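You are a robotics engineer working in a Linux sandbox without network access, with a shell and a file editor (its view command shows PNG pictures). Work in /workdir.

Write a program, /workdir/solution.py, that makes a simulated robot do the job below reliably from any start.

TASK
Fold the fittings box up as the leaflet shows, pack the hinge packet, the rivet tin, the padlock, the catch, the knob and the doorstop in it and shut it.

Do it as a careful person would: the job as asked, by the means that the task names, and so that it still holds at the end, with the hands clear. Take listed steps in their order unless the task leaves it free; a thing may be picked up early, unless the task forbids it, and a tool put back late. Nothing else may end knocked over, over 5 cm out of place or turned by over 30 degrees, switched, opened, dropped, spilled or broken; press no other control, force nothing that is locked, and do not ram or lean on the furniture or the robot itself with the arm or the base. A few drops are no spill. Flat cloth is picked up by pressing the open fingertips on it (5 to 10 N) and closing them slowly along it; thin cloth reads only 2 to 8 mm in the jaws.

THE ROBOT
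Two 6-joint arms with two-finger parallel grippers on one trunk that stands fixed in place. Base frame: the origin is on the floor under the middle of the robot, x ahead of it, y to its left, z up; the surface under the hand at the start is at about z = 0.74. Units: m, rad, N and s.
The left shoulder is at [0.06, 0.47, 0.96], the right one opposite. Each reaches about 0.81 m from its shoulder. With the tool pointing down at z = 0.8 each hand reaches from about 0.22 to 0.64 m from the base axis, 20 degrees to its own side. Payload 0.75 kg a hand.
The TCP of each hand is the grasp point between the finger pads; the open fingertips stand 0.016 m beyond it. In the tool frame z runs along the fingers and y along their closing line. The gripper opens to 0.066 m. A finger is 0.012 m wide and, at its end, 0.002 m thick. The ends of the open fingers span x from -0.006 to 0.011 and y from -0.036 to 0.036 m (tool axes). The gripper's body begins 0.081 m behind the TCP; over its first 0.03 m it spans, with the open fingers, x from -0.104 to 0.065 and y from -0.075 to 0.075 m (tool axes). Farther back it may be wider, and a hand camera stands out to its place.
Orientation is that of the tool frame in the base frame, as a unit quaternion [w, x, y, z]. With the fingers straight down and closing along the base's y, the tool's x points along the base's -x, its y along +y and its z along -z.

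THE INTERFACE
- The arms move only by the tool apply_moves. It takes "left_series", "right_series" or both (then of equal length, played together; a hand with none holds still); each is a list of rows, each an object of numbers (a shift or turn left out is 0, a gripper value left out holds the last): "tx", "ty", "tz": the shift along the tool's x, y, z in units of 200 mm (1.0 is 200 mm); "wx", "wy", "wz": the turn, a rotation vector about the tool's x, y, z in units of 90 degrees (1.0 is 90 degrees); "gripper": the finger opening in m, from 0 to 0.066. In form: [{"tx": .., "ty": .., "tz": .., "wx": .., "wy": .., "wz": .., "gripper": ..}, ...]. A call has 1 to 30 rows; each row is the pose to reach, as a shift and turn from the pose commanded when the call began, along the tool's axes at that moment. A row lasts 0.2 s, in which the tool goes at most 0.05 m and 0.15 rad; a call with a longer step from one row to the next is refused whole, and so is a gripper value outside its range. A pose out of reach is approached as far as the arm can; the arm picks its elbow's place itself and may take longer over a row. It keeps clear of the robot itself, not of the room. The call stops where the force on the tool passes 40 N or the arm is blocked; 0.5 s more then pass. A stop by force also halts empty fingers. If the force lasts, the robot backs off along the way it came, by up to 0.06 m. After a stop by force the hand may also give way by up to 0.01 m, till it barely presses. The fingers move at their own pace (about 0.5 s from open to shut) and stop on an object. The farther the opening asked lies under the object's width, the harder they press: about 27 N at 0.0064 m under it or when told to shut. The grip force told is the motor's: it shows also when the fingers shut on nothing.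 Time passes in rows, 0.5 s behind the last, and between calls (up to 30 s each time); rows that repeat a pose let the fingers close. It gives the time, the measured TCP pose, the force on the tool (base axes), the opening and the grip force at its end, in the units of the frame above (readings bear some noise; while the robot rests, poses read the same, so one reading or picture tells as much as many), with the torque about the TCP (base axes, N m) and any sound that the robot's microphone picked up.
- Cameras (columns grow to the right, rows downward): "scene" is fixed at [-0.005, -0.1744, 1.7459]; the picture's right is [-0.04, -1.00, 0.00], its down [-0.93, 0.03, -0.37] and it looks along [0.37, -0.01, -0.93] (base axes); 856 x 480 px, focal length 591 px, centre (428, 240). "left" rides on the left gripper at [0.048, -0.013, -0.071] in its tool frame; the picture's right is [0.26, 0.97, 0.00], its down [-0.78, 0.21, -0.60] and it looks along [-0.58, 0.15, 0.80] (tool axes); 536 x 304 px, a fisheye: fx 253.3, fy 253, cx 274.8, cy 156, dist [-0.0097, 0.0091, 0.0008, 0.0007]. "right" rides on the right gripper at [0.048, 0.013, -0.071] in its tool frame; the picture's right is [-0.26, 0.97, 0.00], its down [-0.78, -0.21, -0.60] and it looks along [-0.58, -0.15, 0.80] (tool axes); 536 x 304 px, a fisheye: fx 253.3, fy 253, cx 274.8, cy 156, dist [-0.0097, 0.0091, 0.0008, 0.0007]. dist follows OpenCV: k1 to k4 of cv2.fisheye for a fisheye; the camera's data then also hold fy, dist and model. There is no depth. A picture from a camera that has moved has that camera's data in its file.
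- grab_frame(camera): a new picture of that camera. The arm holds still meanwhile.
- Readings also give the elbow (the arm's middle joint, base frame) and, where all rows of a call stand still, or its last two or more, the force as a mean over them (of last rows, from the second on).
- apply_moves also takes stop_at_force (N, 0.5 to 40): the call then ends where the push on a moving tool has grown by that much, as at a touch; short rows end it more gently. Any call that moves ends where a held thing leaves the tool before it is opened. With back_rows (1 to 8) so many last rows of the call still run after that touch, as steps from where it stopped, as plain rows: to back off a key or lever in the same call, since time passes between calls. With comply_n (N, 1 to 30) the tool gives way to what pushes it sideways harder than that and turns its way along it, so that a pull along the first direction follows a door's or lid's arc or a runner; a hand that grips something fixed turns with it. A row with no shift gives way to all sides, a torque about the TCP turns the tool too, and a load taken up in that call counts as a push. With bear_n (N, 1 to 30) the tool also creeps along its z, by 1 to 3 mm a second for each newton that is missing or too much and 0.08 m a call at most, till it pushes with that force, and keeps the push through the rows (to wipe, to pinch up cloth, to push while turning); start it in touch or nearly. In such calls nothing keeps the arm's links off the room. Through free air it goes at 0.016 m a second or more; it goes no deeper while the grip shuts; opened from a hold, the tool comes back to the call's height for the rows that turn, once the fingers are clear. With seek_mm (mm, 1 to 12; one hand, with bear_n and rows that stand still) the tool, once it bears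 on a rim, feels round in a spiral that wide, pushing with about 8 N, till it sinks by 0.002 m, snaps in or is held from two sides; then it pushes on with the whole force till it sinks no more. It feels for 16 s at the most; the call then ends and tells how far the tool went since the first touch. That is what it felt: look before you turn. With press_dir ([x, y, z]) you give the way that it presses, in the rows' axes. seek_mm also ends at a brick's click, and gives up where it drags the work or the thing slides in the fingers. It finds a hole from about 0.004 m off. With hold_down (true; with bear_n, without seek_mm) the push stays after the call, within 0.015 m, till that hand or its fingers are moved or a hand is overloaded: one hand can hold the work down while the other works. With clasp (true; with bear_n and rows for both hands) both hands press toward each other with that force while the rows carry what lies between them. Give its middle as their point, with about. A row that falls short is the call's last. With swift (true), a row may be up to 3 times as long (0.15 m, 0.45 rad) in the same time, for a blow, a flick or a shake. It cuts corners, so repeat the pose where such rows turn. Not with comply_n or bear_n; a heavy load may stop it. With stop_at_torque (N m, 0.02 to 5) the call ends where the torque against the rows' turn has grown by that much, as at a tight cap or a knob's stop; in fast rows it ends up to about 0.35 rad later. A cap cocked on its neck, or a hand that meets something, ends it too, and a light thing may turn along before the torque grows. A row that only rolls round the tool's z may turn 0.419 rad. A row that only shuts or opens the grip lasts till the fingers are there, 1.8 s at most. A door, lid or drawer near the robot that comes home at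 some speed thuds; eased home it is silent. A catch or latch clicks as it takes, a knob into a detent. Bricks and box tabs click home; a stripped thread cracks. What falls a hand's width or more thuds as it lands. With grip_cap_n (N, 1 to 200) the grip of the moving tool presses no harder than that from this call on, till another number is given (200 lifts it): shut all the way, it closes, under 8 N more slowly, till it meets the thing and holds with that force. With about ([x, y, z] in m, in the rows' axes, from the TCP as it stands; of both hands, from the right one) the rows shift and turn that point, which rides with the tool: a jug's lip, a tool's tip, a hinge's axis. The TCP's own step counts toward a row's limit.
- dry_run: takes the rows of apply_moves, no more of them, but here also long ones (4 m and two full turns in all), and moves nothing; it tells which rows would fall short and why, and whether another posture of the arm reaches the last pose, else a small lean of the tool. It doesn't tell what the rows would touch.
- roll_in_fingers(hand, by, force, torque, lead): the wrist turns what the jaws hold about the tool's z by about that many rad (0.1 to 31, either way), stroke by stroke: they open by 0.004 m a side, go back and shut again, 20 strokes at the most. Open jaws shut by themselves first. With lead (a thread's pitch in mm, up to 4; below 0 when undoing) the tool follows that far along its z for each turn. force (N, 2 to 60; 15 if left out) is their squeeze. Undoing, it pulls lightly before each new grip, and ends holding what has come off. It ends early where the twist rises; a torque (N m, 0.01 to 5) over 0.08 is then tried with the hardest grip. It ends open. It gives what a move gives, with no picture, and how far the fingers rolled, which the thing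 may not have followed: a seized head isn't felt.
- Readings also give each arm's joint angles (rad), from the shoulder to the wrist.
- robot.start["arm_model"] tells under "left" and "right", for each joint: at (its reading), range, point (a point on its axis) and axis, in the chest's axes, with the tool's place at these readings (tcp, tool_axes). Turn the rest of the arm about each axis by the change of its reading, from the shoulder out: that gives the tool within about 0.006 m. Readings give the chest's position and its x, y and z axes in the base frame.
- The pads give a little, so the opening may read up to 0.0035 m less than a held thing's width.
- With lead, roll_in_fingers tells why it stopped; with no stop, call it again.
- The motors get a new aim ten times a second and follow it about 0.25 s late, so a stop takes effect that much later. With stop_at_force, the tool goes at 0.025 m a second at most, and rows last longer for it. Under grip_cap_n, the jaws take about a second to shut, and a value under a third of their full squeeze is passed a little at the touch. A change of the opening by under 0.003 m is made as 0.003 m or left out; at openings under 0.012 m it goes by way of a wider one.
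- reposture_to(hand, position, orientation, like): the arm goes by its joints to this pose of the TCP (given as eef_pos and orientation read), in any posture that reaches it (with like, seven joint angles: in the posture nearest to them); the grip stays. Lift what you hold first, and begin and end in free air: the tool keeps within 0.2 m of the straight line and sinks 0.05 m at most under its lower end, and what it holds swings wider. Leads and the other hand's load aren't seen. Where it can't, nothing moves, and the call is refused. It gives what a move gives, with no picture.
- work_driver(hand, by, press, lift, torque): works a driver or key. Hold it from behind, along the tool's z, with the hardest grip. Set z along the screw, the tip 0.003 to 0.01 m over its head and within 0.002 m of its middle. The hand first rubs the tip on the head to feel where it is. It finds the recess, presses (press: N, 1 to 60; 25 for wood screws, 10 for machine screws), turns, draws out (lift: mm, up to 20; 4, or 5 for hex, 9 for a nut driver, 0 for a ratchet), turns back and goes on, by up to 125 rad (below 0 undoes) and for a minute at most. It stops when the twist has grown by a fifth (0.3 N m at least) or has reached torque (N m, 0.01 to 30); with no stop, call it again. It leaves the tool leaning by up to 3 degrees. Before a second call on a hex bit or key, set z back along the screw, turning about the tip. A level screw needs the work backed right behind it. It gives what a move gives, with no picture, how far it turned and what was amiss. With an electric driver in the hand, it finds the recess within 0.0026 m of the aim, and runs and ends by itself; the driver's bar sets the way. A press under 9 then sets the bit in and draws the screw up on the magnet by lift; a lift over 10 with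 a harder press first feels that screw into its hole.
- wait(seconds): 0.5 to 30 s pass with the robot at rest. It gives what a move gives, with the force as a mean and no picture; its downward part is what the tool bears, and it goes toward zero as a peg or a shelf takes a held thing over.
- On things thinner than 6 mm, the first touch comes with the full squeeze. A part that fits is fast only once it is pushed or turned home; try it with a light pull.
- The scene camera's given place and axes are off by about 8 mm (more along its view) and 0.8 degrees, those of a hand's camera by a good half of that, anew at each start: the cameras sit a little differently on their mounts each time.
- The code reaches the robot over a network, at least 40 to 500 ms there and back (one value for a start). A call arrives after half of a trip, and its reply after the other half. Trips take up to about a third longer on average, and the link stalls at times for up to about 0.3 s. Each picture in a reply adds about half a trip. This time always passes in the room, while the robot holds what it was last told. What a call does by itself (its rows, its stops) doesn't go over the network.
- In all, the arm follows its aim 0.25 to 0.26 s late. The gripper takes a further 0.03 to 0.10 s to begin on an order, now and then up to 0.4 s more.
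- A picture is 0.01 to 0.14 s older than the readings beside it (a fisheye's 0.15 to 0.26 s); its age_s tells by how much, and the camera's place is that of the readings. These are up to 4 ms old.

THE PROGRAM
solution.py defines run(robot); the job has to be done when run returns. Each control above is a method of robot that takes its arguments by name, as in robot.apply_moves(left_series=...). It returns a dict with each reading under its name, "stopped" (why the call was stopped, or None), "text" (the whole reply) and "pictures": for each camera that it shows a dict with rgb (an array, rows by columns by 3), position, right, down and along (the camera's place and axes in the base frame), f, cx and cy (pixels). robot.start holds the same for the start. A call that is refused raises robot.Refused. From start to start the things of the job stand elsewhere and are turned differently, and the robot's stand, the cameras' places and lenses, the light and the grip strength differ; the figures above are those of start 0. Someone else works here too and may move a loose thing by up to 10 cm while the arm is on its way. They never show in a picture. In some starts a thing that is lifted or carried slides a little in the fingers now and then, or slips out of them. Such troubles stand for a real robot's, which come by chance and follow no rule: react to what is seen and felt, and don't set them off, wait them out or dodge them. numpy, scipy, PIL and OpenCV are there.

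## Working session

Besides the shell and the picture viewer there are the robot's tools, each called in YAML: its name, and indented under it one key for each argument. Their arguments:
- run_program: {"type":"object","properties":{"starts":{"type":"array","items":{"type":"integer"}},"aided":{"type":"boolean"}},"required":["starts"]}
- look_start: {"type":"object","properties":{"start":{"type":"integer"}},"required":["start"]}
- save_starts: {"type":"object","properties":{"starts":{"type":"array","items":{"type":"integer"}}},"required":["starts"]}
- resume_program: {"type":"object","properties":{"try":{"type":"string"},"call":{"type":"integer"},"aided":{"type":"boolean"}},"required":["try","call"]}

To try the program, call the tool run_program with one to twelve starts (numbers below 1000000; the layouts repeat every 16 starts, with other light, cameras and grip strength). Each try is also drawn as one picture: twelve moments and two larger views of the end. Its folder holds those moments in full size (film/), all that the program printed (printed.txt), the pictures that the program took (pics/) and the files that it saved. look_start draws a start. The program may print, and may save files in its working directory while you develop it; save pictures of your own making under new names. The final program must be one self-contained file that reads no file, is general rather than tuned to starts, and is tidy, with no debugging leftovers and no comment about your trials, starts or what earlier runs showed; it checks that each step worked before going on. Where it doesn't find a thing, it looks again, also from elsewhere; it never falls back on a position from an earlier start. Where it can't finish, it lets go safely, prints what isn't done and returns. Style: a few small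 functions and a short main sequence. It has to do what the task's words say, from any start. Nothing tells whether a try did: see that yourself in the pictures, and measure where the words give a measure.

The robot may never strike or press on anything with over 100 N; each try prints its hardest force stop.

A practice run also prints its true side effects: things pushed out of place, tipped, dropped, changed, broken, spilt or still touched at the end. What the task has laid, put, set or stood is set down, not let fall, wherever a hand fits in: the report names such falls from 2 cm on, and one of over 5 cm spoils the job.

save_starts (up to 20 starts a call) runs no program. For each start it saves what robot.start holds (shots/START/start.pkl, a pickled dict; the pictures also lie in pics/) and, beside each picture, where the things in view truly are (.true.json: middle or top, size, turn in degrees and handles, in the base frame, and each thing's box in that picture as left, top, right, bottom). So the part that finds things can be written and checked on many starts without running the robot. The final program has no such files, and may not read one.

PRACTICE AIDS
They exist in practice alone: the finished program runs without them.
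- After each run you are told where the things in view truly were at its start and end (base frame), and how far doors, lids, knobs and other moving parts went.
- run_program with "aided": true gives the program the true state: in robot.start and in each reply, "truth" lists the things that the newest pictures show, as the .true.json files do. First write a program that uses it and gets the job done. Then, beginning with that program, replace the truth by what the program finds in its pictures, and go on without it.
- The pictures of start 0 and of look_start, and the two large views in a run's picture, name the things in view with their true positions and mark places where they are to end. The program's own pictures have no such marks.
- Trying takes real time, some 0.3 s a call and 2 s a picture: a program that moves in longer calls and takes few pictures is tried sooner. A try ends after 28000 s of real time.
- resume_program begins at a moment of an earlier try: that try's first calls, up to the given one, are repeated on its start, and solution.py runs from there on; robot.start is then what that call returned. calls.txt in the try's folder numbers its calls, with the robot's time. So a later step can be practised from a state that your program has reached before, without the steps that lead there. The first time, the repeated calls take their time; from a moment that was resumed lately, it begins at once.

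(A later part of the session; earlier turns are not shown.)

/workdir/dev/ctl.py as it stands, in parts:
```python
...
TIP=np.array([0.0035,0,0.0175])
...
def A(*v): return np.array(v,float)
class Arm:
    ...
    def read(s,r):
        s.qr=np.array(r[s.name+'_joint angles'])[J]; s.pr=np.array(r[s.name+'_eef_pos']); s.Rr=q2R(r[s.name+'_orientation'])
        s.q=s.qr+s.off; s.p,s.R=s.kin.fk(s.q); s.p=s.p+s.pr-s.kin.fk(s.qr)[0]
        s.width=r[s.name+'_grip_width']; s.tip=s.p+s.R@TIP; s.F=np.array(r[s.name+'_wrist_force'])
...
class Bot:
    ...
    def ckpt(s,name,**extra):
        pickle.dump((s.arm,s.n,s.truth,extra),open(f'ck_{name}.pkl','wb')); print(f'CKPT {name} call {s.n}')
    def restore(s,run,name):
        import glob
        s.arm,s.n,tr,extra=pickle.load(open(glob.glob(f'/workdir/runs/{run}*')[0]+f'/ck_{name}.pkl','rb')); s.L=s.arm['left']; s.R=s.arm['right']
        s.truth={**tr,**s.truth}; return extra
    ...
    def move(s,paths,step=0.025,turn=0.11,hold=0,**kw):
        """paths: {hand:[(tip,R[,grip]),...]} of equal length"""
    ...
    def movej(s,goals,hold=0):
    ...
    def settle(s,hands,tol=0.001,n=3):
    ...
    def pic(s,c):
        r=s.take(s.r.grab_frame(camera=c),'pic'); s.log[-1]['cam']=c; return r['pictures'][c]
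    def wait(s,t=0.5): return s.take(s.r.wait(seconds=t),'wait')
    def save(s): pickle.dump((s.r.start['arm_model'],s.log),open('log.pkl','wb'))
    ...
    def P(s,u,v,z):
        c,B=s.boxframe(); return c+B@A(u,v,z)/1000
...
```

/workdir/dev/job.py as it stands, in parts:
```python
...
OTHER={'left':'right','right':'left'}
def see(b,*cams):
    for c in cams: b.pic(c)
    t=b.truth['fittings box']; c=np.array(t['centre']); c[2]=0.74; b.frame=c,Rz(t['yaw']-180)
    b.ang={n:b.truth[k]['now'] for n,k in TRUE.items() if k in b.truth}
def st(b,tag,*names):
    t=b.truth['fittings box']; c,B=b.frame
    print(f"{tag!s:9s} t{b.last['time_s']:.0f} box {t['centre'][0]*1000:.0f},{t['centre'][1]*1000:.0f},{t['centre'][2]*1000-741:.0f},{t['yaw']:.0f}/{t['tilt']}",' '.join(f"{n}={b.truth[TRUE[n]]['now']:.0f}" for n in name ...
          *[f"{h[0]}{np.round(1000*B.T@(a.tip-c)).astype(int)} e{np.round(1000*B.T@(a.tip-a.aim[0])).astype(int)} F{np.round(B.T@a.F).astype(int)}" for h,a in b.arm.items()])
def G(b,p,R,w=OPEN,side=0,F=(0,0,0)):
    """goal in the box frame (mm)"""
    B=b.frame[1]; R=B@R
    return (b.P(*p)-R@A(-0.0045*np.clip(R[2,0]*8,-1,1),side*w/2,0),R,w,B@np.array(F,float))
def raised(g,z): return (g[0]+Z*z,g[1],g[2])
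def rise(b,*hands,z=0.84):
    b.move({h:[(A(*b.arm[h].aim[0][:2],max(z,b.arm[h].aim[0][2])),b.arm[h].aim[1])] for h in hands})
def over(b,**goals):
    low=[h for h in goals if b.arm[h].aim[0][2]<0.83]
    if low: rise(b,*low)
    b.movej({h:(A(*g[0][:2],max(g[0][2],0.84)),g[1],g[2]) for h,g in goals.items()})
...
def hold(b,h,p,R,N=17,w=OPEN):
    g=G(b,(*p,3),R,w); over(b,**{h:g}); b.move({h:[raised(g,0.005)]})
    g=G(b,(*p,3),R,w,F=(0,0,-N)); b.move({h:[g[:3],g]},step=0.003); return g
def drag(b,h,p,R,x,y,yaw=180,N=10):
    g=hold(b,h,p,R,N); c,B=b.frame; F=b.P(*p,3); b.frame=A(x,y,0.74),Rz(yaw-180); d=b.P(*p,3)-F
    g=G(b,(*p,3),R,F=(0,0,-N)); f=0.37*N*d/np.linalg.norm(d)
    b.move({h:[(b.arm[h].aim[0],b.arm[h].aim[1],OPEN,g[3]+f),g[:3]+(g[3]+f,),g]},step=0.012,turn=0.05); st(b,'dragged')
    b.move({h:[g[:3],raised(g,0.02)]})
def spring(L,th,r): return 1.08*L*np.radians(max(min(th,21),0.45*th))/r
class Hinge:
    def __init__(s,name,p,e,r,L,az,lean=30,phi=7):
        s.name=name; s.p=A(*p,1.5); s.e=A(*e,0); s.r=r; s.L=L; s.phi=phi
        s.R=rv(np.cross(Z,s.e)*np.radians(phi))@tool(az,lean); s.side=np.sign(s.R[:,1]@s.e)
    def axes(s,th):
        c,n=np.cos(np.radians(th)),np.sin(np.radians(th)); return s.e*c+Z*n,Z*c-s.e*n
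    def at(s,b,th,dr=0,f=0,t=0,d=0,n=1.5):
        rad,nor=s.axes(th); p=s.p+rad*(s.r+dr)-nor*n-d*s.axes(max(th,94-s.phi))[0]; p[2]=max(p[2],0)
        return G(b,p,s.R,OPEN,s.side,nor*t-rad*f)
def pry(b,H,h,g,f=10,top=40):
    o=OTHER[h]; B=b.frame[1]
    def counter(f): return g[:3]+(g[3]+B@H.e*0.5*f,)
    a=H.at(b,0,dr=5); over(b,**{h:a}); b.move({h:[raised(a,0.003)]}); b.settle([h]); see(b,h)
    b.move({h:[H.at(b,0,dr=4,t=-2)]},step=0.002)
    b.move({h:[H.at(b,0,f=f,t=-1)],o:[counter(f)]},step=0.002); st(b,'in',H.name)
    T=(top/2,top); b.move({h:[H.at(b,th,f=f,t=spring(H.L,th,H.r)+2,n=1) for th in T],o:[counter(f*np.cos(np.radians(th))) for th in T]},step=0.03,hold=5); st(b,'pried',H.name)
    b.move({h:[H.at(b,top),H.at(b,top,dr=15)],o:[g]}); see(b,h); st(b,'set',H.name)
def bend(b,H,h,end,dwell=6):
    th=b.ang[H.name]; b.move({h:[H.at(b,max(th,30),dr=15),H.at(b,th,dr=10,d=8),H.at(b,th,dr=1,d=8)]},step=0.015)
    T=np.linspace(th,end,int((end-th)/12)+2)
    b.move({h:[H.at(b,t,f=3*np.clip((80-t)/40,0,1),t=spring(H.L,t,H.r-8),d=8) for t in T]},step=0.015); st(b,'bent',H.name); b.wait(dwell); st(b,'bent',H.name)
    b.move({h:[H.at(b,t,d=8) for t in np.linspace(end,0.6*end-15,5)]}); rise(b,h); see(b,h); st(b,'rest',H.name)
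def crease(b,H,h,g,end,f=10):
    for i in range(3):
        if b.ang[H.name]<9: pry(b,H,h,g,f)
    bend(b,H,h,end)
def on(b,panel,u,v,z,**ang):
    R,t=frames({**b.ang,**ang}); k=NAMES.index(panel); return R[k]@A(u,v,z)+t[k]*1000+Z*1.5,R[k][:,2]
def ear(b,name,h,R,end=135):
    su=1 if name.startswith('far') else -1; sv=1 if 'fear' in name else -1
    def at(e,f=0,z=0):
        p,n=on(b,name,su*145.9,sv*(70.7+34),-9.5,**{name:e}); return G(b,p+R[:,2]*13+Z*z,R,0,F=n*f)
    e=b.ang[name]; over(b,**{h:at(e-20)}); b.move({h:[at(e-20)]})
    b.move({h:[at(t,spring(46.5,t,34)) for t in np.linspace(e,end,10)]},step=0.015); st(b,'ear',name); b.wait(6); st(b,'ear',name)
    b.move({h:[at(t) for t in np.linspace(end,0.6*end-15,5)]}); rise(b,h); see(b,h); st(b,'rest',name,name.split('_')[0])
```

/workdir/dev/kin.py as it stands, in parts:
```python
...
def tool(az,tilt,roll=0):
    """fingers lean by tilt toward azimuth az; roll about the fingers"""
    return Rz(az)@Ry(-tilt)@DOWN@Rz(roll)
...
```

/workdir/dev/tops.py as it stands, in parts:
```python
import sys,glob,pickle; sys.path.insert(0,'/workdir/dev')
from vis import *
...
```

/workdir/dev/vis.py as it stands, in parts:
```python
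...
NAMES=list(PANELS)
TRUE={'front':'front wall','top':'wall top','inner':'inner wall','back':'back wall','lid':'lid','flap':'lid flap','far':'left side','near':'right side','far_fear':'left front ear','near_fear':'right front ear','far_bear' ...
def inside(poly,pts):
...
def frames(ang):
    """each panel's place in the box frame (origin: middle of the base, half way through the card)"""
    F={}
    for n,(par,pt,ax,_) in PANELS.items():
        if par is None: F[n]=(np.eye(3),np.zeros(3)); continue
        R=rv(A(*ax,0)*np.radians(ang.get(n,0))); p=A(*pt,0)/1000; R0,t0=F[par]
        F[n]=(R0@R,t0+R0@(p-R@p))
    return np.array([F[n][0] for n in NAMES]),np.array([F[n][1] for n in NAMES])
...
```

View /workdir/tmp/a.png

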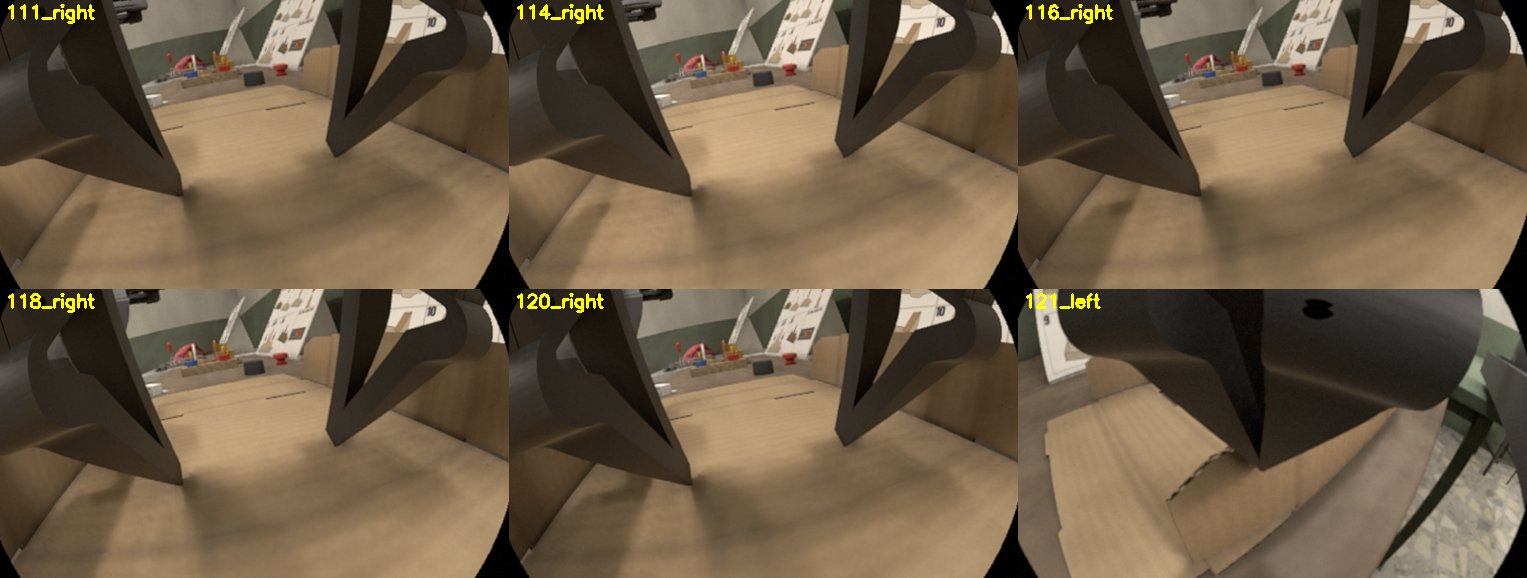

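```bash
cd /workdir; python3 - <<'EOF'
s=open('dev/job.py').read()
s=s[:s.index('def ear(')]
s+='''def ear(b,name,h,end=138):
    su=1 if name.startswith('far') else -1; sv=1 if 'fear' in name else -1; k=NAMES.index(name)
    def at(e,w,f=0,up=0,gap=1.5):
        p,n=on(b,name,su*(96.4+20+up),sv*(70.7+46),-gap,**{name:e}); E=frames({**b.ang,name:e})[0][k]
        z=-su*E[:,0]; x=su*sv*E[:,1]*sv; R=np.c_[x,np.cross(z,x),z]
        p=p+n*(w*500)
        return b.P(*p),b.frame[1]@R,w,b.frame[1]@n*f
    e=b.ang[name]; over(b,**{h:at(e,0.03,up=60,gap=15)}); b.move({h:[at(e,0.03,up=40,gap=15)]}); see(b,h)
    b.move({h:[at(e,0.03,gap=15),at(e,0.012,gap=5)]}); st(b,'caged',name,name.split('_')[0])
    T=np.linspace(e,end,18)
    for Ts in(T[:6],T[6:12],T[12:]):
        b.move({h:[at(t,0.012,spring(100,t,48)) for t in Ts]},step=0.015,turn=0.14); st(b,'ear',name,name.split('_')[0])
    b.settle([h]); b.wait(6); st(b,'ear',name,name.split('_')[0])
    b.move({h:[at(t,0.012) for t in np.linspace(end,0.6*end,6)]+[at(0.6*end,0.024,gap=12)]},turn=0.14); rise(b,h); see(b,h); st(b,'rest',name,name.split('_')[0])
'''
open('dev/job.py','w').write(s)
EOF
cat > solution.py <<'EOF'
import sys; sys.path.insert(0,'/workdir/dev')
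from job import *
def run(robot):
    b=Bot(robot); b.__dict__.update(b.restore('026','ears')); see(b,'right'); HR=tool(90,35)
    b.move({'right':[b.g[:3]]}); g=hold(b,'right',(0,-55),HR); see(b,'right')
    for n in('far_fear','near_fear'): ear(b,n,'left')
    b.ckpt('ears',frame=b.frame,ang=b.ang,g=g)
    b.save()
EOF
python3 - <<'EOF'
import sys; sys.path.insert(0,'/workdir/dev')
from job import *
for name,h,c in(('far_fear','left',(.40,.035)),('near_fear','left',(.40,.035)),('far_bear','right',(.38,-.03)),('near_bear','right',(.38,-.03))):
    su=1 if name.startswith('far') else -1; sv=1 if 'fear' in name else -1; k=NAMES.index(name)
    for e in(0,45,90,138):
        R_,t=frames({'far':80,'near':80,name:e}); E=R_[k]; p=E@A(su*116.4,sv*116.7,0)/1000+t[k]+A(*c,.74)
        z=-su*E[:,0]; x=su*E[:,1]; R=np.c_[x,np.cross(z,x),z]
        x2=-x; R2=np.c_[x2,np.cross(z,x2),z]
        print(name,e,np.round(p,3),*[(np.round(q,2),round(er,3)) for q,er in(Kin(h).ik(p-R@TIP,R),Kin(h).ik(p-R2@TIP,R2))])
EOF
```

```text
far_fear 0 [0.5   0.152 0.76 ] (array([ 0.59,  1.04,  0.83,  0.1 ,  1.42, -1.  ]), 0) (array([0.58, 1.02, 0.87, 0.1 , 1.4 , 2.13]), 0)
far_fear 45 [0.468 0.138 0.765] (array([ 0.64,  0.95,  0.99,  0.11,  1.35, -0.18]), 0) (array([0.64, 0.92, 1.04, 0.11, 1.32, 2.96]), 0)
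far_fear 90 [0.455 0.106 0.768] (array([0.7 , 0.99, 0.91, 0.11, 1.39, 0.67]), 0) (array([ 0.7 ,  0.96,  0.95,  0.12,  1.36, -2.47]), 0)
far_fear 138 [0.47  0.072 0.765] (array([0.72, 1.2 , 0.49, 0.12, 1.58, 1.55]), 0) (array([ 0.73,  1.2 ,  0.49,  0.12,  1.58, -1.58]), 0)
near_fear 0 [0.3   0.152 0.76 ] (array([ 1.  ,  0.44,  2.01, -0.26,  0.61,  2.78]), 0) (array([ 1.01,  0.46,  1.98, -0.25,  0.62, -0.36]), 0)
near_fear 45 [0.332 0.138 0.765] (array([ 0.95,  0.5 ,  1.87, -0.23,  0.68,  1.9 ]), 0) (array([ 0.96,  0.5 ,  1.86, -0.23,  0.69, -1.22]), 0)
near_fear 90 [0.345 0.106 0.768] (array([ 0.97,  0.58,  1.7 , -0.21,  0.77,  1.11]), 0) (array([ 0.98,  0.57,  1.72, -0.21,  0.76, -2.02]), 0)
near_fear 138 [0.33  0.072 0.765] (array([ 1.04,  0.64,  1.59, -0.2 ,  0.83,  0.34]), 0) (array([ 1.04,  0.63,  1.62, -0.21,  0.81, -2.8 ]), 0)
far_bear 0 [ 0.48  -0.147  0.76 ] (array([0.61, 0.95, 0.99, 0.1 , 1.34, 2.15]), 0) (array([ 0.62,  0.97,  0.96,  0.1 ,  1.35, -0.98]), 0)
far_bear 45 [ 0.448 -0.133  0.765] (array([0.67, 0.87, 1.14, 0.11, 1.27, 2.98]), 0) (array([ 0.67,  0.9 ,  1.09,  0.11,  1.29, -0.15]), 0)
far_bear 90 [ 0.435 -0.101  0.768] (array([ 0.73,  0.91,  1.05,  0.12,  1.31, -2.45]), 0) (array([0.73, 0.93, 1.01, 0.12, 1.33, 0.69]), 0)
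far_bear 138 [ 0.45  -0.067  0.765] (array([ 0.76,  1.1 ,  0.68,  0.12,  1.49, -1.56]), 0) (array([0.75, 1.1 , 0.69, 0.12, 1.48, 1.57]), 0)
near_bear 0 [ 0.28  -0.147  0.76 ] (array([ 1.06,  0.44,  2.01, -0.26,  0.62, -0.3 ]), 0) (array([ 1.05,  0.43,  2.03, -0.27,  0.61,  2.84]), 0)
near_bear 45 [ 0.312 -0.133  0.765] (array([ 1.01,  0.49,  1.89, -0.24,  0.68, -1.17]), 0) (array([ 1.  ,  0.48,  1.9 , -0.24,  0.67,  1.96]), 0)
near_bear 90 [ 0.325 -0.101  0.768] (array([ 1.03,  0.56,  1.75, -0.22,  0.75, -1.96]), 0) (array([ 1.01,  0.56,  1.73, -0.21,  0.76,  1.16]), 0)
near_bear 138 [ 0.31  -0.067  0.765] (array([ 1.09,  0.62,  1.65, -0.21,  0.81, -2.75]), 0) (array([ 1.08,  0.63,  1.62, -0.21,  0.82,  0.38]), 0)
```

```bash
cd /workdir; sed -i 's/x=su\*sv\*E\[:,1\]\*sv;/x=sv*E[:,1];/' dev/job.py
```

```text
(no output)
```

resume_program:
  try: "026_start3"
  call: 84
  aided: true

```text
start 3: the program crashed; ended at 164 s after 16 calls; force stops 0; side effects: order box is still touched; order box left front ear is still touched; picture: runs/028_start3/film.png
truly, at the start (base frame, m): fittings box middle [0.431, 0.046, 0.741], turned 175.0 degrees; hinge packet middle [0.342, -0.304, 0.75], turned -164.0 degrees; fittings box inside top [0.431, 0.045, 0.743], turned 175.0 degrees; rivet tin middle [0.45, -0.361, 0.75], turned 37.0 degrees; padlock middle [0.686, -0.288, 0.748], turned 63.0 degrees; catch middle [0.304, 0.286, 0.748], turned -53.0 degrees; knob middle [0.542, 0.375, 0.752], turned 35.0 degrees; doorstop middle [0.468, 0.294, 0.751], turned -63.0 degrees; fittings box right front ear middle [0.318, 0.157, 0.741], turned to -0.0 degrees (shut 90.0, open 0.0); fittings box inner wall middle [0.445, 0.203, 0.741], turned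 to -0.0 degrees (shut 90.0, open 0.0); fittings box wall top middle [0.442, 0.174, 0.741], turned to -0.0 degrees (shut 90.0, open 0.0); fittings box front wall middle [0.44, 0.146, 0.741], turned to -0.0 degrees (shut 90.0, open 0.0); fittings box right lid wing middle [0.302, -0.14, 0.741], turned to 0.0 degrees (shut 90.0, open 0.0); fittings box lid middle [0.413, -0.147, 0.741], turned to 0.0 degrees (shut 90.0, open 0.0); fittings box right back ear middle [0.3, -0.041, 0.741], turned to 0.0 degrees (shut 90.0, open 0.0); fittings box right side middle [0.309, 0.058, 0.741], turned to 0.0 degrees (shut 90.0, open 0.0)
truly, at the end (base frame, m): fittings box middle [0.402, 0.033, 0.741], turned -179.0 degrees; hinge packet middle [0.342, -0.304, 0.75], turned -164.0 degrees; fittings box inside top [0.402, 0.031, 0.743], turned -179.0 degrees; rivet tin middle [0.45, -0.361, 0.75], turned 37.0 degrees; padlock middle [0.686, -0.288, 0.748], turned 63.0 degrees; catch middle [0.304, 0.286, 0.748], turned -53.0 degrees; knob middle [0.542, 0.375, 0.752], turned 35.0 degrees; doorstop middle [0.468, 0.294, 0.751], turned -63.0 degrees; fittings box left front ear middle [0.484, 0.087, 0.773], turned to 127.2 degrees (shut 90.0, open 0.0); fittings box back wall middle [0.403, -0.067, 0.741], turned to 0.2 degrees (shut 90.0, open 0.0); fittings box left side middle [0.507, 0.035, 0.766], turned to 70.9 degrees (shut 90.0, open 0.0); fittings box front wall middle [0.401, 0.133, 0.742], turned to 0.1 degrees (shut 90.0, open 0.0); fittings box right back ear middle [0.301, -0.067, 0.766], turned to -0.8 degrees (shut 90.0, open 0.0); fittings box left back ear middle [0.508, -0.065, 0.765], turned to -0.2 degrees (shut 90.0, open 0.0); fittings box wall top middle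 [0.4, 0.162, 0.742], turned to 0.4 degrees (shut 90.0, open 0.0); fittings box right side middle [0.3, 0.032, 0.767], turned to 78.6 degrees (shut 90.0, open 0.0)
truly, parts that move: fittings box right front ear turns from 90 (shut) to 0 (open) degrees: -0 at the start, -0 to 1.2 on the way, 1.2 at the end; fittings box inner wall turns from 90 (shut) to 0 (open) degrees: -0 at the start, -0 to 1.1 on the way, 1.1 at the end; fittings box wall top turns from 90 (shut) to 0 (open) degrees: -0 at the start, -0 to 0.4 on the way, 0.4 at the end; fittings box front wall turns from 90 (shut) to 0 (open) degrees: -0 at the start, -0 to 0.2 on the way, 0.1 at the end; fittings box right lid wing turns from 90 (shut) to 0 (open) degrees: 0 at the start, 0 to 0 on the way, 0 at the end; fittings box lid turns from 90 (shut) to 0 (open) degrees: 0 at the start, -0.1 to 0 on the way, -0.1 at the end; fittings box right back ear turns from 90 (shut) to 0 (open) degrees: 0 at the start, -0.8 to 0 on the way, -0.8 at the end; fittings box right side turns from 90 (shut) to 0 (open) degrees: 0 at the start, 0 to 78.7 on the way, 78.6 at the end
caged     t153 box 402,34,0,-179/0 far_fear=0 far=78 l[ 95 112  19] e[-5 -5 -2] F[ 19 -13  -4] r[  0 -54   3] e[ 0 -3 -2] F[ 7  7 22]
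ear       t156 box 402,34,0,-179/0 far_fear=47 far=80 l[64 99 26] e[-4 -4 -2] F[11 -6 -6] r[  0 -54   3] e[ 0 -3 -2] F[ 5  7 22]
ear       t159 box 402,33,0,-179/0 far_fear=99 far=77 l[50 58 33] e[-6 -9  3] F[-9 10  2] r[  0 -54   3] e[ 0 -3 -2] F[ 5  7 22]
IK FAIL left [0.47  0.073 0.768] 0.0242 [0.71 1.25 0.39 0.13 1.66 1.43]
IK FAIL left [0.472 0.071 0.767] 0.0421 [0.71 1.26 0.36 0.14 1.67 1.5 ]
IK FAIL left [0.475 0.069 0.767] 0.0461 [0.71 1.26 0.36 0.14 1.67 1.57]
ear       t162 box 402,33,0,-179/0 far_fear=133 far=72 l[68 30 29] e[-6 -3  2] F[ 5 -5  2] r[  0 -54   3] e[ 0 -3 -2] F[ 5  6 22]
IK FAIL left [0.475 0.069 0.767] 0.0461 [0.71 1.26 0.36 0.14 1.67 1.57]
IK FAIL left [0.475 0.069 0.767] 0.0461 [0.71 1.26 0.36 0.14 1.67 1.57]
   !! left hand out of reach, approached as far as the arm can: row 1 (row 1: joint 2 at its end (1 is at the shoulder); short by 0.009 m and 0.017 rad)
Traceback (most recent call last):
  File "solution.py", line 6, in run
    for n in('far_fear','near_fear'): ear(b,n,'left')
                                      ~~~^^^^^^^^^^^^
  File "/workdir/dev/job.py", line 74, in ear
    b.settle([h]); b.wait(6); st(b,'ear',name,name.split('_')[0])
    ~~~~~~~~^^^^^
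  File "/workdir/dev/ctl.py", line 116, in settle
    s.play(seq,tag='settle')
    ~~~~~~^^^^^^^^^^^^^^^^^^
  File "/workdir/dev/ctl.py", line 104, in play
    if r['stopped'] or 'out of reach' in r['text']: s.save(); raise RuntimeError('stopped')
                                                              ^^^^^^^^^^^^^^^^^^^^^^^^^^^^^
RuntimeError: stopped
```

```bash
cd /workdir; python3 - <<'EOF'
s=open('dev/job.py').read()
i=s.index('def drag('); j=s.index('def on(')
new='''def drag(b,h,p,R,x,y,yaw=180,N=10):
    g=hold(b,h,p,R,N); see(b,h); a=b.arm[h]; c,B=b.frame; T=Rz(yaw-180)@B.T; tip=A(x,y,0.74)+T@(a.tip-c); tip[2]=a.aim[0][2]; R=T@a.R; d=tip-a.tip
    f=0.37*(N+4)*d/np.linalg.norm(d); b.frame=A(x,y,0.74),Rz(yaw-180)
    b.move({h:[(a.aim[0],a.aim[1],OPEN,g[3]+f),(tip,R,OPEN,g[3]+f),(tip,R,OPEN,g[3])]},step=0.012,turn=0.05); st(b,'dragged')
    b.move({h:[(tip,R),(tip+Z*0.02,R)]})
def spring(L,th,r): return 1.08*L*np.radians(max(min(th,21),0.45*th))/r
def ramp(x,a,b): return float(np.clip((x-a)/(b-a),0,1))
class Hinge:
    def __init__(s,name,p,e,r,L,az,lean=30):
        s.name=name; s.p=A(*p,1.5); s.e=A(*e,0); s.r=r; s.L=L; s.R0=tool(az,lean); s.side=np.sign(s.R0[:,1]@s.e)
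    def R(s,phi): return rv(np.cross(Z,s.e)*np.radians(phi))@s.R0
    def axes(s,th):
        c,n=np.cos(np.radians(th)),np.sin(np.radians(th)); return s.e*c+Z*n,Z*c-s.e*n
    def at(s,b,th,dr=0,f=0,t=0,d=0,n=1.5):
        phi=7+18*ramp(th,50,100); rad,nor=s.axes(th); p=s.p+rad*(s.r+dr)-nor*n-d*s.axes(max(th,94-phi))[0]; p[2]=max(p[2],0)
        return G(b,p,s.R(phi),OPEN-0.036*ramp(th,95,135),s.side,nor*t-rad*f)
def pry(b,H,h,g,f=10,top=40):
    o=OTHER[h]; B=b.frame[1]
    def counter(f): return g[:3]+(g[3]+B@H.e*0.5*f,)
    th=b.ang[H.name]; a=H.at(b,0,dr=5); over(b,**{h:a}); b.move({h:[raised(a,0.003)]}); b.settle([h]); see(b,h)
    b.move({h:[H.at(b,0,dr=4,t=-3,n=3)]},step=0.002)
    b.move({h:[H.at(b,0,f=f,t=-2)],o:[counter(f)]},step=0.002); st(b,'in',H.name)
    T=(top/2,top); b.move({h:[H.at(b,th,f=f,t=spring(H.L,th,H.r)+f/5,n=1) for th in T],o:[counter(f*np.cos(np.radians(th))) for th in T]},step=0.03,hold=5); st(b,'pried',H.name)
    b.move({h:[H.at(b,top),H.at(b,top,dr=15)],o:[g]}); see(b,h); st(b,'set',H.name)
def bend(b,H,h,end,dwell=6,d=8,show=()):
    th=b.ang[H.name]; b.move({h:[H.at(b,max(th,30),dr=15),H.at(b,th,dr=10,d=d),H.at(b,th,dr=1,d=d)]},step=0.015)
    T=np.linspace(th,end,int((end-th)/10)+2)
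    b.move({h:[H.at(b,t,f=150/H.r*ramp(t,80,40),t=spring(H.L,t,H.r-d),d=d) for t in T]},step=0.015); st(b,'bent',H.name,*show); b.settle([h],tol=0.002); b.wait(dwell); st(b,'bent',H.name,*show)
    b.move({h:[H.at(b,t,d=d) for t in np.linspace(end,0.6*end-15,8)]}); rise(b,h,z=0.79+H.r/1000); see(b,h); st(b,'rest',H.name,*show)
def crease(b,H,h,g,end,f=10,**kw):
    for i in range(4):
        if b.ang[H.name]<9: pry(b,H,h,g,f)
    bend(b,H,h,end,**kw)
def roll_over(b):
    H=Hinge('front',(0,74.1),(0,1),105.9,195,0,10); names=('front','top','inner','near','far','near_fear','far_fear')
    def at(f,rho,push=0,back=0):
        p,n=on(b,'inner',0,131.9+36,-1.5-back,front=f,top=rho/2,inner=rho/2); phi=20*ramp(rho,160,110)
        w=min(OPEN,(77+12*ramp(rho,100,60)+(90-f)-p[1])/np.cos(np.radians(phi))/1000)
        return G(b,p,H.R(phi),w,-H.side,n*push)
    f,rho=b.ang['front'],b.ang['top']+b.ang['inner']
    g=at(f,rho,back=20); b.movej({'left':raised(g,0.05)}); b.move({'left':[g]})
    b.move({'left':[at(f+(90-f)*t,rho+(40-rho)*t,2) for t in np.linspace(0,1,5)]},step=0.015); st(b,40,*names)
    for T in((55,70),(80,90),(105,120),(135,150),(165,180)):
        b.move({'left':[at(90,t,3) for t in T]},step=0.01); b.pic('right'); st(b,T[-1],*names)
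    a=b.L; b.move({'left':[a.aim+(0,)]},hold=5); st(b,'pinched',*names); print(a.width)
    b.move({'left':[a.aim+(0.03,)]},hold=3); rise(b,'left'); see(b,'left','right'); st(b,'rest',*names)
'''
s=s[:i]+new+s[j:]
s=s.replace('''    T=np.linspace(e,end,18)
    for Ts in(T[:6],T[6:12],T[12:]):
        b.move({h:[at(t,0.012,spring(100,t,48)) for t in Ts]},step=0.015,turn=0.14); st(b,'ear',name,name.split('_')[0])
    b.settle([h]);''','''    b.move({h:[at(t,0.012,spring(60,t,48)) for t in np.linspace(e,end,19)]},step=0.015,turn=0.14)
    b.settle([h],tol=0.002);''')
s+='''
SIDES=[Hinge(n,(96.4*s,10),(s,0),51.4,141,-90) for s,n in((1,'far'),(-1,'near'))]
WINGS=[Hinge(n,(92.3*s,-205),(s,0),43.2,126,90) for s,n in((1,'far_wing'),(-1,'near_wing'))]
FRONT=Hinge('front',(0,74.1),(0,1),105.9,195,0,20)
FLAP=Hinge('flap',(0,-263.3),(0,-1),42.8,175,0,20)
BACK=Hinge('back',(0,-74.1),(0,-1),190.7,193,0,20)
HR=tool(90,35); HL=tool(-90,35)
'''
open('dev/job.py','w').write(s)
EOF
cat > dev/reach.py <<'EOF'
import sys; sys.path.insert(0,'/workdir/dev')
from job import *
class D:
    ang={'far':80,'near':80}
    def P(s,u,v,z): return s.frame[0]+s.frame[1]@A(u,v,z)/1000
b=D()
def margin(h,g):
    k=Kin(h); q,e=k.ik(g[0]-g[1]@TIP,g[1]); w=np.linalg.norm(g[0]-g[1]@TIP-g[1][:,2]*HAND-k.S)
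    return min((0.604-w)*1000-15,(1.221-q[1]-0.1)*300,(q[4]-0.25)*300,(3.05-abs(q[5])-0.1)*300,(3.05-abs(q[3]))*300)
def eargoals(name):
    su=1 if name.startswith('far') else -1; sv=1 if 'fear' in name else -1; k=NAMES.index(name); o=[]
    for e in(0,45,90,140):
        p,n=on(b,name,su*116.4,sv*116.7,4,**{name:e}); E=frames({**b.ang,name:e})[0][k]; z=-su*E[:,0]; x=sv*E[:,1]; o.append((b.P(*p),np.c_[x,np.cross(z,x),z]))
    return o
def arc(H,end): return [H.at(b,t,d=8) for t in np.linspace(0,end,8)]
OPS={'far side':lambda:[('left',g) for g in arc(SIDES[0],135)]+[('right',G(b,(0,-10,3),HR))],
'near side':lambda:[('left',g) for g in arc(SIDES[1],135)]+[('right',G(b,(0,-10,3),HR))],
'front ears':lambda:[('left',g) for n in('far_fear','near_fear') for g in eargoals(n)]+[('right',G(b,(0,-55,3),HR))],
'back ears':lambda:[('right',g) for n in('far_bear','near_bear') for g in eargoals(n)]+[('left',G(b,(0,71,25),tool(0,10)))],
'far wing':lambda:[('right',g) for g in arc(WINGS[0],160)]+[('left',G(b,(0,-185,3),HL))],
'near wing':lambda:[('right',g) for g in arc(WINGS[1],160)]+[('left',G(b,(0,-185,3),HL))],
'flap':lambda:[('right',g) for g in arc(FLAP,172)]+[('left',G(b,(0,-175,3),HL))],
'back':lambda:[('right',g) for g in arc(BACK,100)]+[('left',G(b,(0,71,25),tool(0,10)))],
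'front':lambda:[('left',g) for g in arc(FRONT,100)]+[('right',G(b,(0,-55,3),HR))]}
ys=np.arange(-0.08,0.2,0.02); print(' '*17,*[f'{y:5.2f}' for y in ys])
for n,f in OPS.items():
    for x in(0.37,0.41):
        o=[]
        for y in ys: b.frame=A(x,y,.74),np.eye(3); o.append(min(margin(h,g) for h,g in f()))
        print(f'{n:12s}{x:5.2f}',*[f'{m:5.0f}' for m in o])
EOF
python3 dev/reach.py
```

```text
                  -0.08 -0.06 -0.04 -0.02  0.00  0.02  0.04  0.06  0.08  0.10  0.12  0.14  0.16  0.18  0.20
far side     0.37   -64   -64   -47   -14     8    25    37    48    59    44    25     3   -27   -69   -68
far side     0.41   -69   -63   -64   -64   -64   -30    -7    10    24    16    -7   -41   -68   -68   -68
near side    0.37     5    -8   -21   -32   -41   -46   -53   -57   -56   -51   -44   -34   -27   -69   -68
near side    0.41     8    -7   -21   -35   -48   -60   -68   -70   -67   -56   -45   -41   -68   -68   -68
front ears   0.37   -78   -62   -47   -42   -42    -4    10    23    36    49    45    40    30     9   -18
front ears   0.41  -104   -89   -75   -61   -47   -42   -42   -13     5    17    12     5    -2   -31   -69
back ears    0.37    34    23    10    -4   -42   -42   -47   -62   -78   -93  -109  -125  -141  -158  -174
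back ears    0.41     5   -13   -42   -42   -47   -61   -75   -89  -104  -119  -134  -149  -165  -181  -197
far wing     0.37  -102   -85   -67   -68   -68   -68   -18     9    30    48    59    48    36    24    12
far wing     0.41  -121  -104   -87   -70   -68   -68   -69   -31    -1    21    24    14    -1   -25   -58
near wing    0.37  -102   -85   -67   -68   -68   -68   -19   -30   -40   -51   -60   -66   -60   -49   -44
near wing    0.41  -121  -104   -87   -70   -68   -68   -69   -32   -43   -53   -61   -66   -65   -64   -54
flap         0.37   -93   -76   -68   -68   -68   -39   -47   -56   -64   -67   -58   -46   -34   -21    -7
flap         0.41  -113   -95   -78   -67   -68   -68   -54   -44   -46   -43   -37   -28   -17    -5     7
back         0.37   -50   -40   -30   -19    -9     2    14    25    37    38    21     4   -13   -31   -49
back         0.41   -35   -27   -18    -8     2    12    23    35    36    20     3   -14   -31   -48   -65
front        0.37    82    78    65    52    40    28    16     5    -6   -17   -27   -38   -47   -57   -67
front        0.41    67    83    74    62    49    38    26    15     4    -6   -16   -25   -33   -41   -69
```

```bash
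cd /workdir; cat > tmp/r2.py <<'EOF'
exec(open('/workdir/dev/reach.py').read().split('OPS=')[0])
def show(tag,h,H,end,c):
    b.frame=A(*c,.74),np.eye(3); print(tag,c,' | '.join(str(np.round(Kin(h).ik(g[0]-g[1]@TIP,g[1])[0][3:],1)) for g in [H.at(b,t,d=8) for t in(0,45,75,100,end)]))
for lean in(10,20,30,45):
    show(f'near {lean}','left',Hinge('near',(-96.4,10),(-1,0),51.4,141,-90,lean),135,(.41,.07))
for lean in(10,20,30,45):
    show(f'nwing {lean}','right',Hinge('near',(-92.3,-205),(-1,0),43,141,90,lean),160,(.41,.11))
for lean in(-20,-10,0,10,20,40):
    show(f'flap {lean}','right',Hinge('near',(0,-263),(0,-1),43,141,0,lean),172,(.41,.11))
for lean in(-10,0,10,20):
    show(f'front {lean}','left',Hinge('near',(0,74),(0,1),106,141,0,lean),105,(.38,.07))
EOF
python3 tmp/r2.py
```

```text
near 10 (0.41, 0.07) [-0.   0.5 -0.5] | [-0.   0.6 -0.6] | [-0.3  0.6 -0.3] | [-0.6  0.5 -0.1] | [-0.6  0.5 -0. ]
near 20 (0.41, 0.07) [ 0.3  0.3 -0.9] | [ 0.3  0.4 -0.9] | [-0.1  0.3 -0.6] | [-0.7  0.3 -0. ] | [-0.7  0.2  0. ]
near 30 (0.41, 0.07) [ 1.3  0.2 -1.9] | [ 1.   0.3 -1.6] | [ 0.9  0.1 -1.6] | [-2.9  0.   2.1] | [3.  0.1 2.5]
near 45 (0.41, 0.07) [ 2.2  0.5 -2.9] | [ 2.   0.5 -2.7] | [ 2.1  0.4 -2.9] | [2.5 0.4 3. ] | [2.5 0.5 2.9]
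nwing 10 (0.41, 0.11) [-0.   0.5 -0.6] | [-0.   0.6 -0.6] | [-0.3  0.5 -0.4] | [-0.6  0.5 -0. ] | [-0.7  0.4  0. ]
nwing 20 (0.41, 0.11) [ 0.4  0.3 -1. ] | [ 0.3  0.4 -0.9] | [-0.   0.3 -0.6] | [-0.8  0.2  0. ] | [-1.   0.2  0.2]
nwing 30 (0.41, 0.11) [ 1.3  0.2 -2. ] | [ 1.1  0.3 -1.7] | [ 1.1  0.1 -1.9] | [3.  0.1 2.6] | [2.9 0.1 2.6]
nwing 45 (0.41, 0.11) [ 2.1  0.5 -2.9] | [ 1.9  0.5 -2.7] | [ 2.1  0.5 -3. ] | [2.5 0.5 2.9] | [2.5 0.5 2.9]
flap -20 (0.41, 0.11) [0.3 1.2 0.4] | [0.3 1.3 0.5] | [0.4 1.2 0.3] | [0.6 1.2 0.2] | [0.6 1.1 0.2]
flap -10 (0.41, 0.11) [0.2 1.  0.5] | [0.2 1.  0.5] | [0.4 1.  0.4] | [0.6 0.9 0.2] | [0.6 0.9 0.2]
flap 0 (0.41, 0.11) [0.1 0.8 0.6] | [0.1 0.8 0.6] | [0.3 0.8 0.4] | [0.6 0.7 0.2] | [0.6 0.6 0.2]
flap 10 (0.41, 0.11) [-0.   0.6  0.8] | [-0.   0.6  0.8] | [0.2 0.5 0.6] | [0.5 0.4 0.3] | [0.6 0.4 0.2]
flap 20 (0.41, 0.11) [-0.4  0.4  1.2] | [-0.4  0.5  1.1] | [-0.2  0.3  1. ] | [0.3 0.2 0.5] | [0.4 0.1 0.5]
flap 40 (0.41, 0.11) [-1.7  0.5  2.5] | [-1.5  0.5  2.3] | [-1.7  0.4  2.6] | [-2.1  0.4  3.1] | [-2.2  0.4 -3.1]
front -10 (0.38, 0.07) [0.3 0.9 0.4] | [0.2 1.  0.5] | [0.4 1.1 0.4] | [0.5 1.  0.3] | [0.5 1.  0.3]
front 0 (0.38, 0.07) [0.2 0.6 0.5] | [0.1 0.8 0.6] | [0.3 0.8 0.5] | [0.5 0.8 0.4] | [0.5 0.8 0.4]
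front 10 (0.38, 0.07) [-0.   0.4  0.7] | [-0.   0.6  0.8] | [0.1 0.6 0.7] | [0.4 0.5 0.5] | [0.3 0.5 0.6]
front 20 (0.38, 0.07) [-0.6  0.3  1.3] | [-0.4  0.5  1.1] | [-0.2  0.5  1. ] | [0.  0.3 0.9] | [0.  0.3 0.9]
```

```bash
cd /workdir; cat dev/tops.py; python3 dev/tops.py; ls -la tmp | tail -20
```

```text
import sys,glob,pickle; sys.path.insert(0,'/workdir/dev')
from vis import *
T=[]
for n in range(16):
    f=f'/workdir/shots/{n}/pics/000_scene.png'; cam=Cam(loadpic(f)); tr=json.load(open(f[:-3]+'true.json'))
    tr=tr if isinstance(tr,list) else tr['things']
    b=[t for t in tr if t['name']=='fittings box'][0]; c=np.array(b['centre']); c[2]=0.7415; B=Rz(b['yaw']-180)
    dark_mask(cam); R,p,a,info=fit_cam(cam,B.T@cam.R,B.T@(cam.pos-c),{},scales=(10,6,4,2.5,1.5,1),prior=(0.008,0.014)); R=B@R; p=B@p+c
    k=0.0025; y,x=np.meshgrid(np.arange(0.55,-0.58,-k),np.arange(0.76,0.12,-k)); X=np.stack([x,y,x*0+0.74],-1)
    im=cam.sample(cam.rgb,cam.px((X-p)@R),cv2.INTER_CUBIC)[...,::-1]; im=(255*(im/255.)**0.75).astype(np.uint8).copy()
    px=lambda x,y:(int((0.55-y)/k),int((0.76-x)/k))
    for g in np.arange(0.2,0.75,0.1): cv2.line(im,px(g,0.55),px(g,0.52),(0,255,255)); cv2.line(im,px(g,0.01),px(g,-0.01),(0,255,255))
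    for t in tr:
        if t['name'] in('hinge packet','rivet tin','padlock','catch','knob','doorstop'): cv2.circle(im,px(*t['centre'][:2]),10,(255,0,255))
    cv2.putText(im,str(n),(3,18),0,0.7,(0,255,255),2); T.append(im)
cv2.imwrite('/workdir/tmp/a.png',np.vstack([np.hstack(T[i:i+4]) for i in range(0,16,4)]))
total 14732
drwxr-xr-x 2 agent agent    4096 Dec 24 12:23 .
drwxr-xr-x 8 agent agent    4096 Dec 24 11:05 ..
-rw-r--r-- 1 agent agent 3043714 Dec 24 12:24 a.png
-rw-r--r-- 1 agent agent     610 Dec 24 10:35 an1.py
-rw-r--r-- 1 agent agent  146146 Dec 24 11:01 an10.pkl
-rw-r--r-- 1 agent agent    1116 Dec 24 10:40 an2.py
-rw-r--r-- 1 agent agent 1598601 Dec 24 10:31 b.png
-rw-r--r-- 1 agent agent     883 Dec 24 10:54 fit1.py
-rw-r--r-- 1 agent agent    1597 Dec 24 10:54 fit2.py
-rw-r--r-- 1 agent agent     806 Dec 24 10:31 geo.py
-rw-r--r-- 1 agent agent 2665061 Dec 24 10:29 m0.png
-rw-r--r-- 1 agent agent 2465419 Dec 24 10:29 m1.png
-rw-r--r-- 1 agent agent 2669548 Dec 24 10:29 m2.png
-rw-r--r-- 1 agent agent 2438576 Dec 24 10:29 m3.png
-rw-r--r-- 1 agent agent     732 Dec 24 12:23 r2.py
-rw-r--r-- 1 agent agent    1030 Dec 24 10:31 rect.py
-rw-r--r-- 1 agent agent     562 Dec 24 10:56 t.py
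-rw-r--r-- 1 agent agent    1862 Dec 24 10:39 tri.py
```

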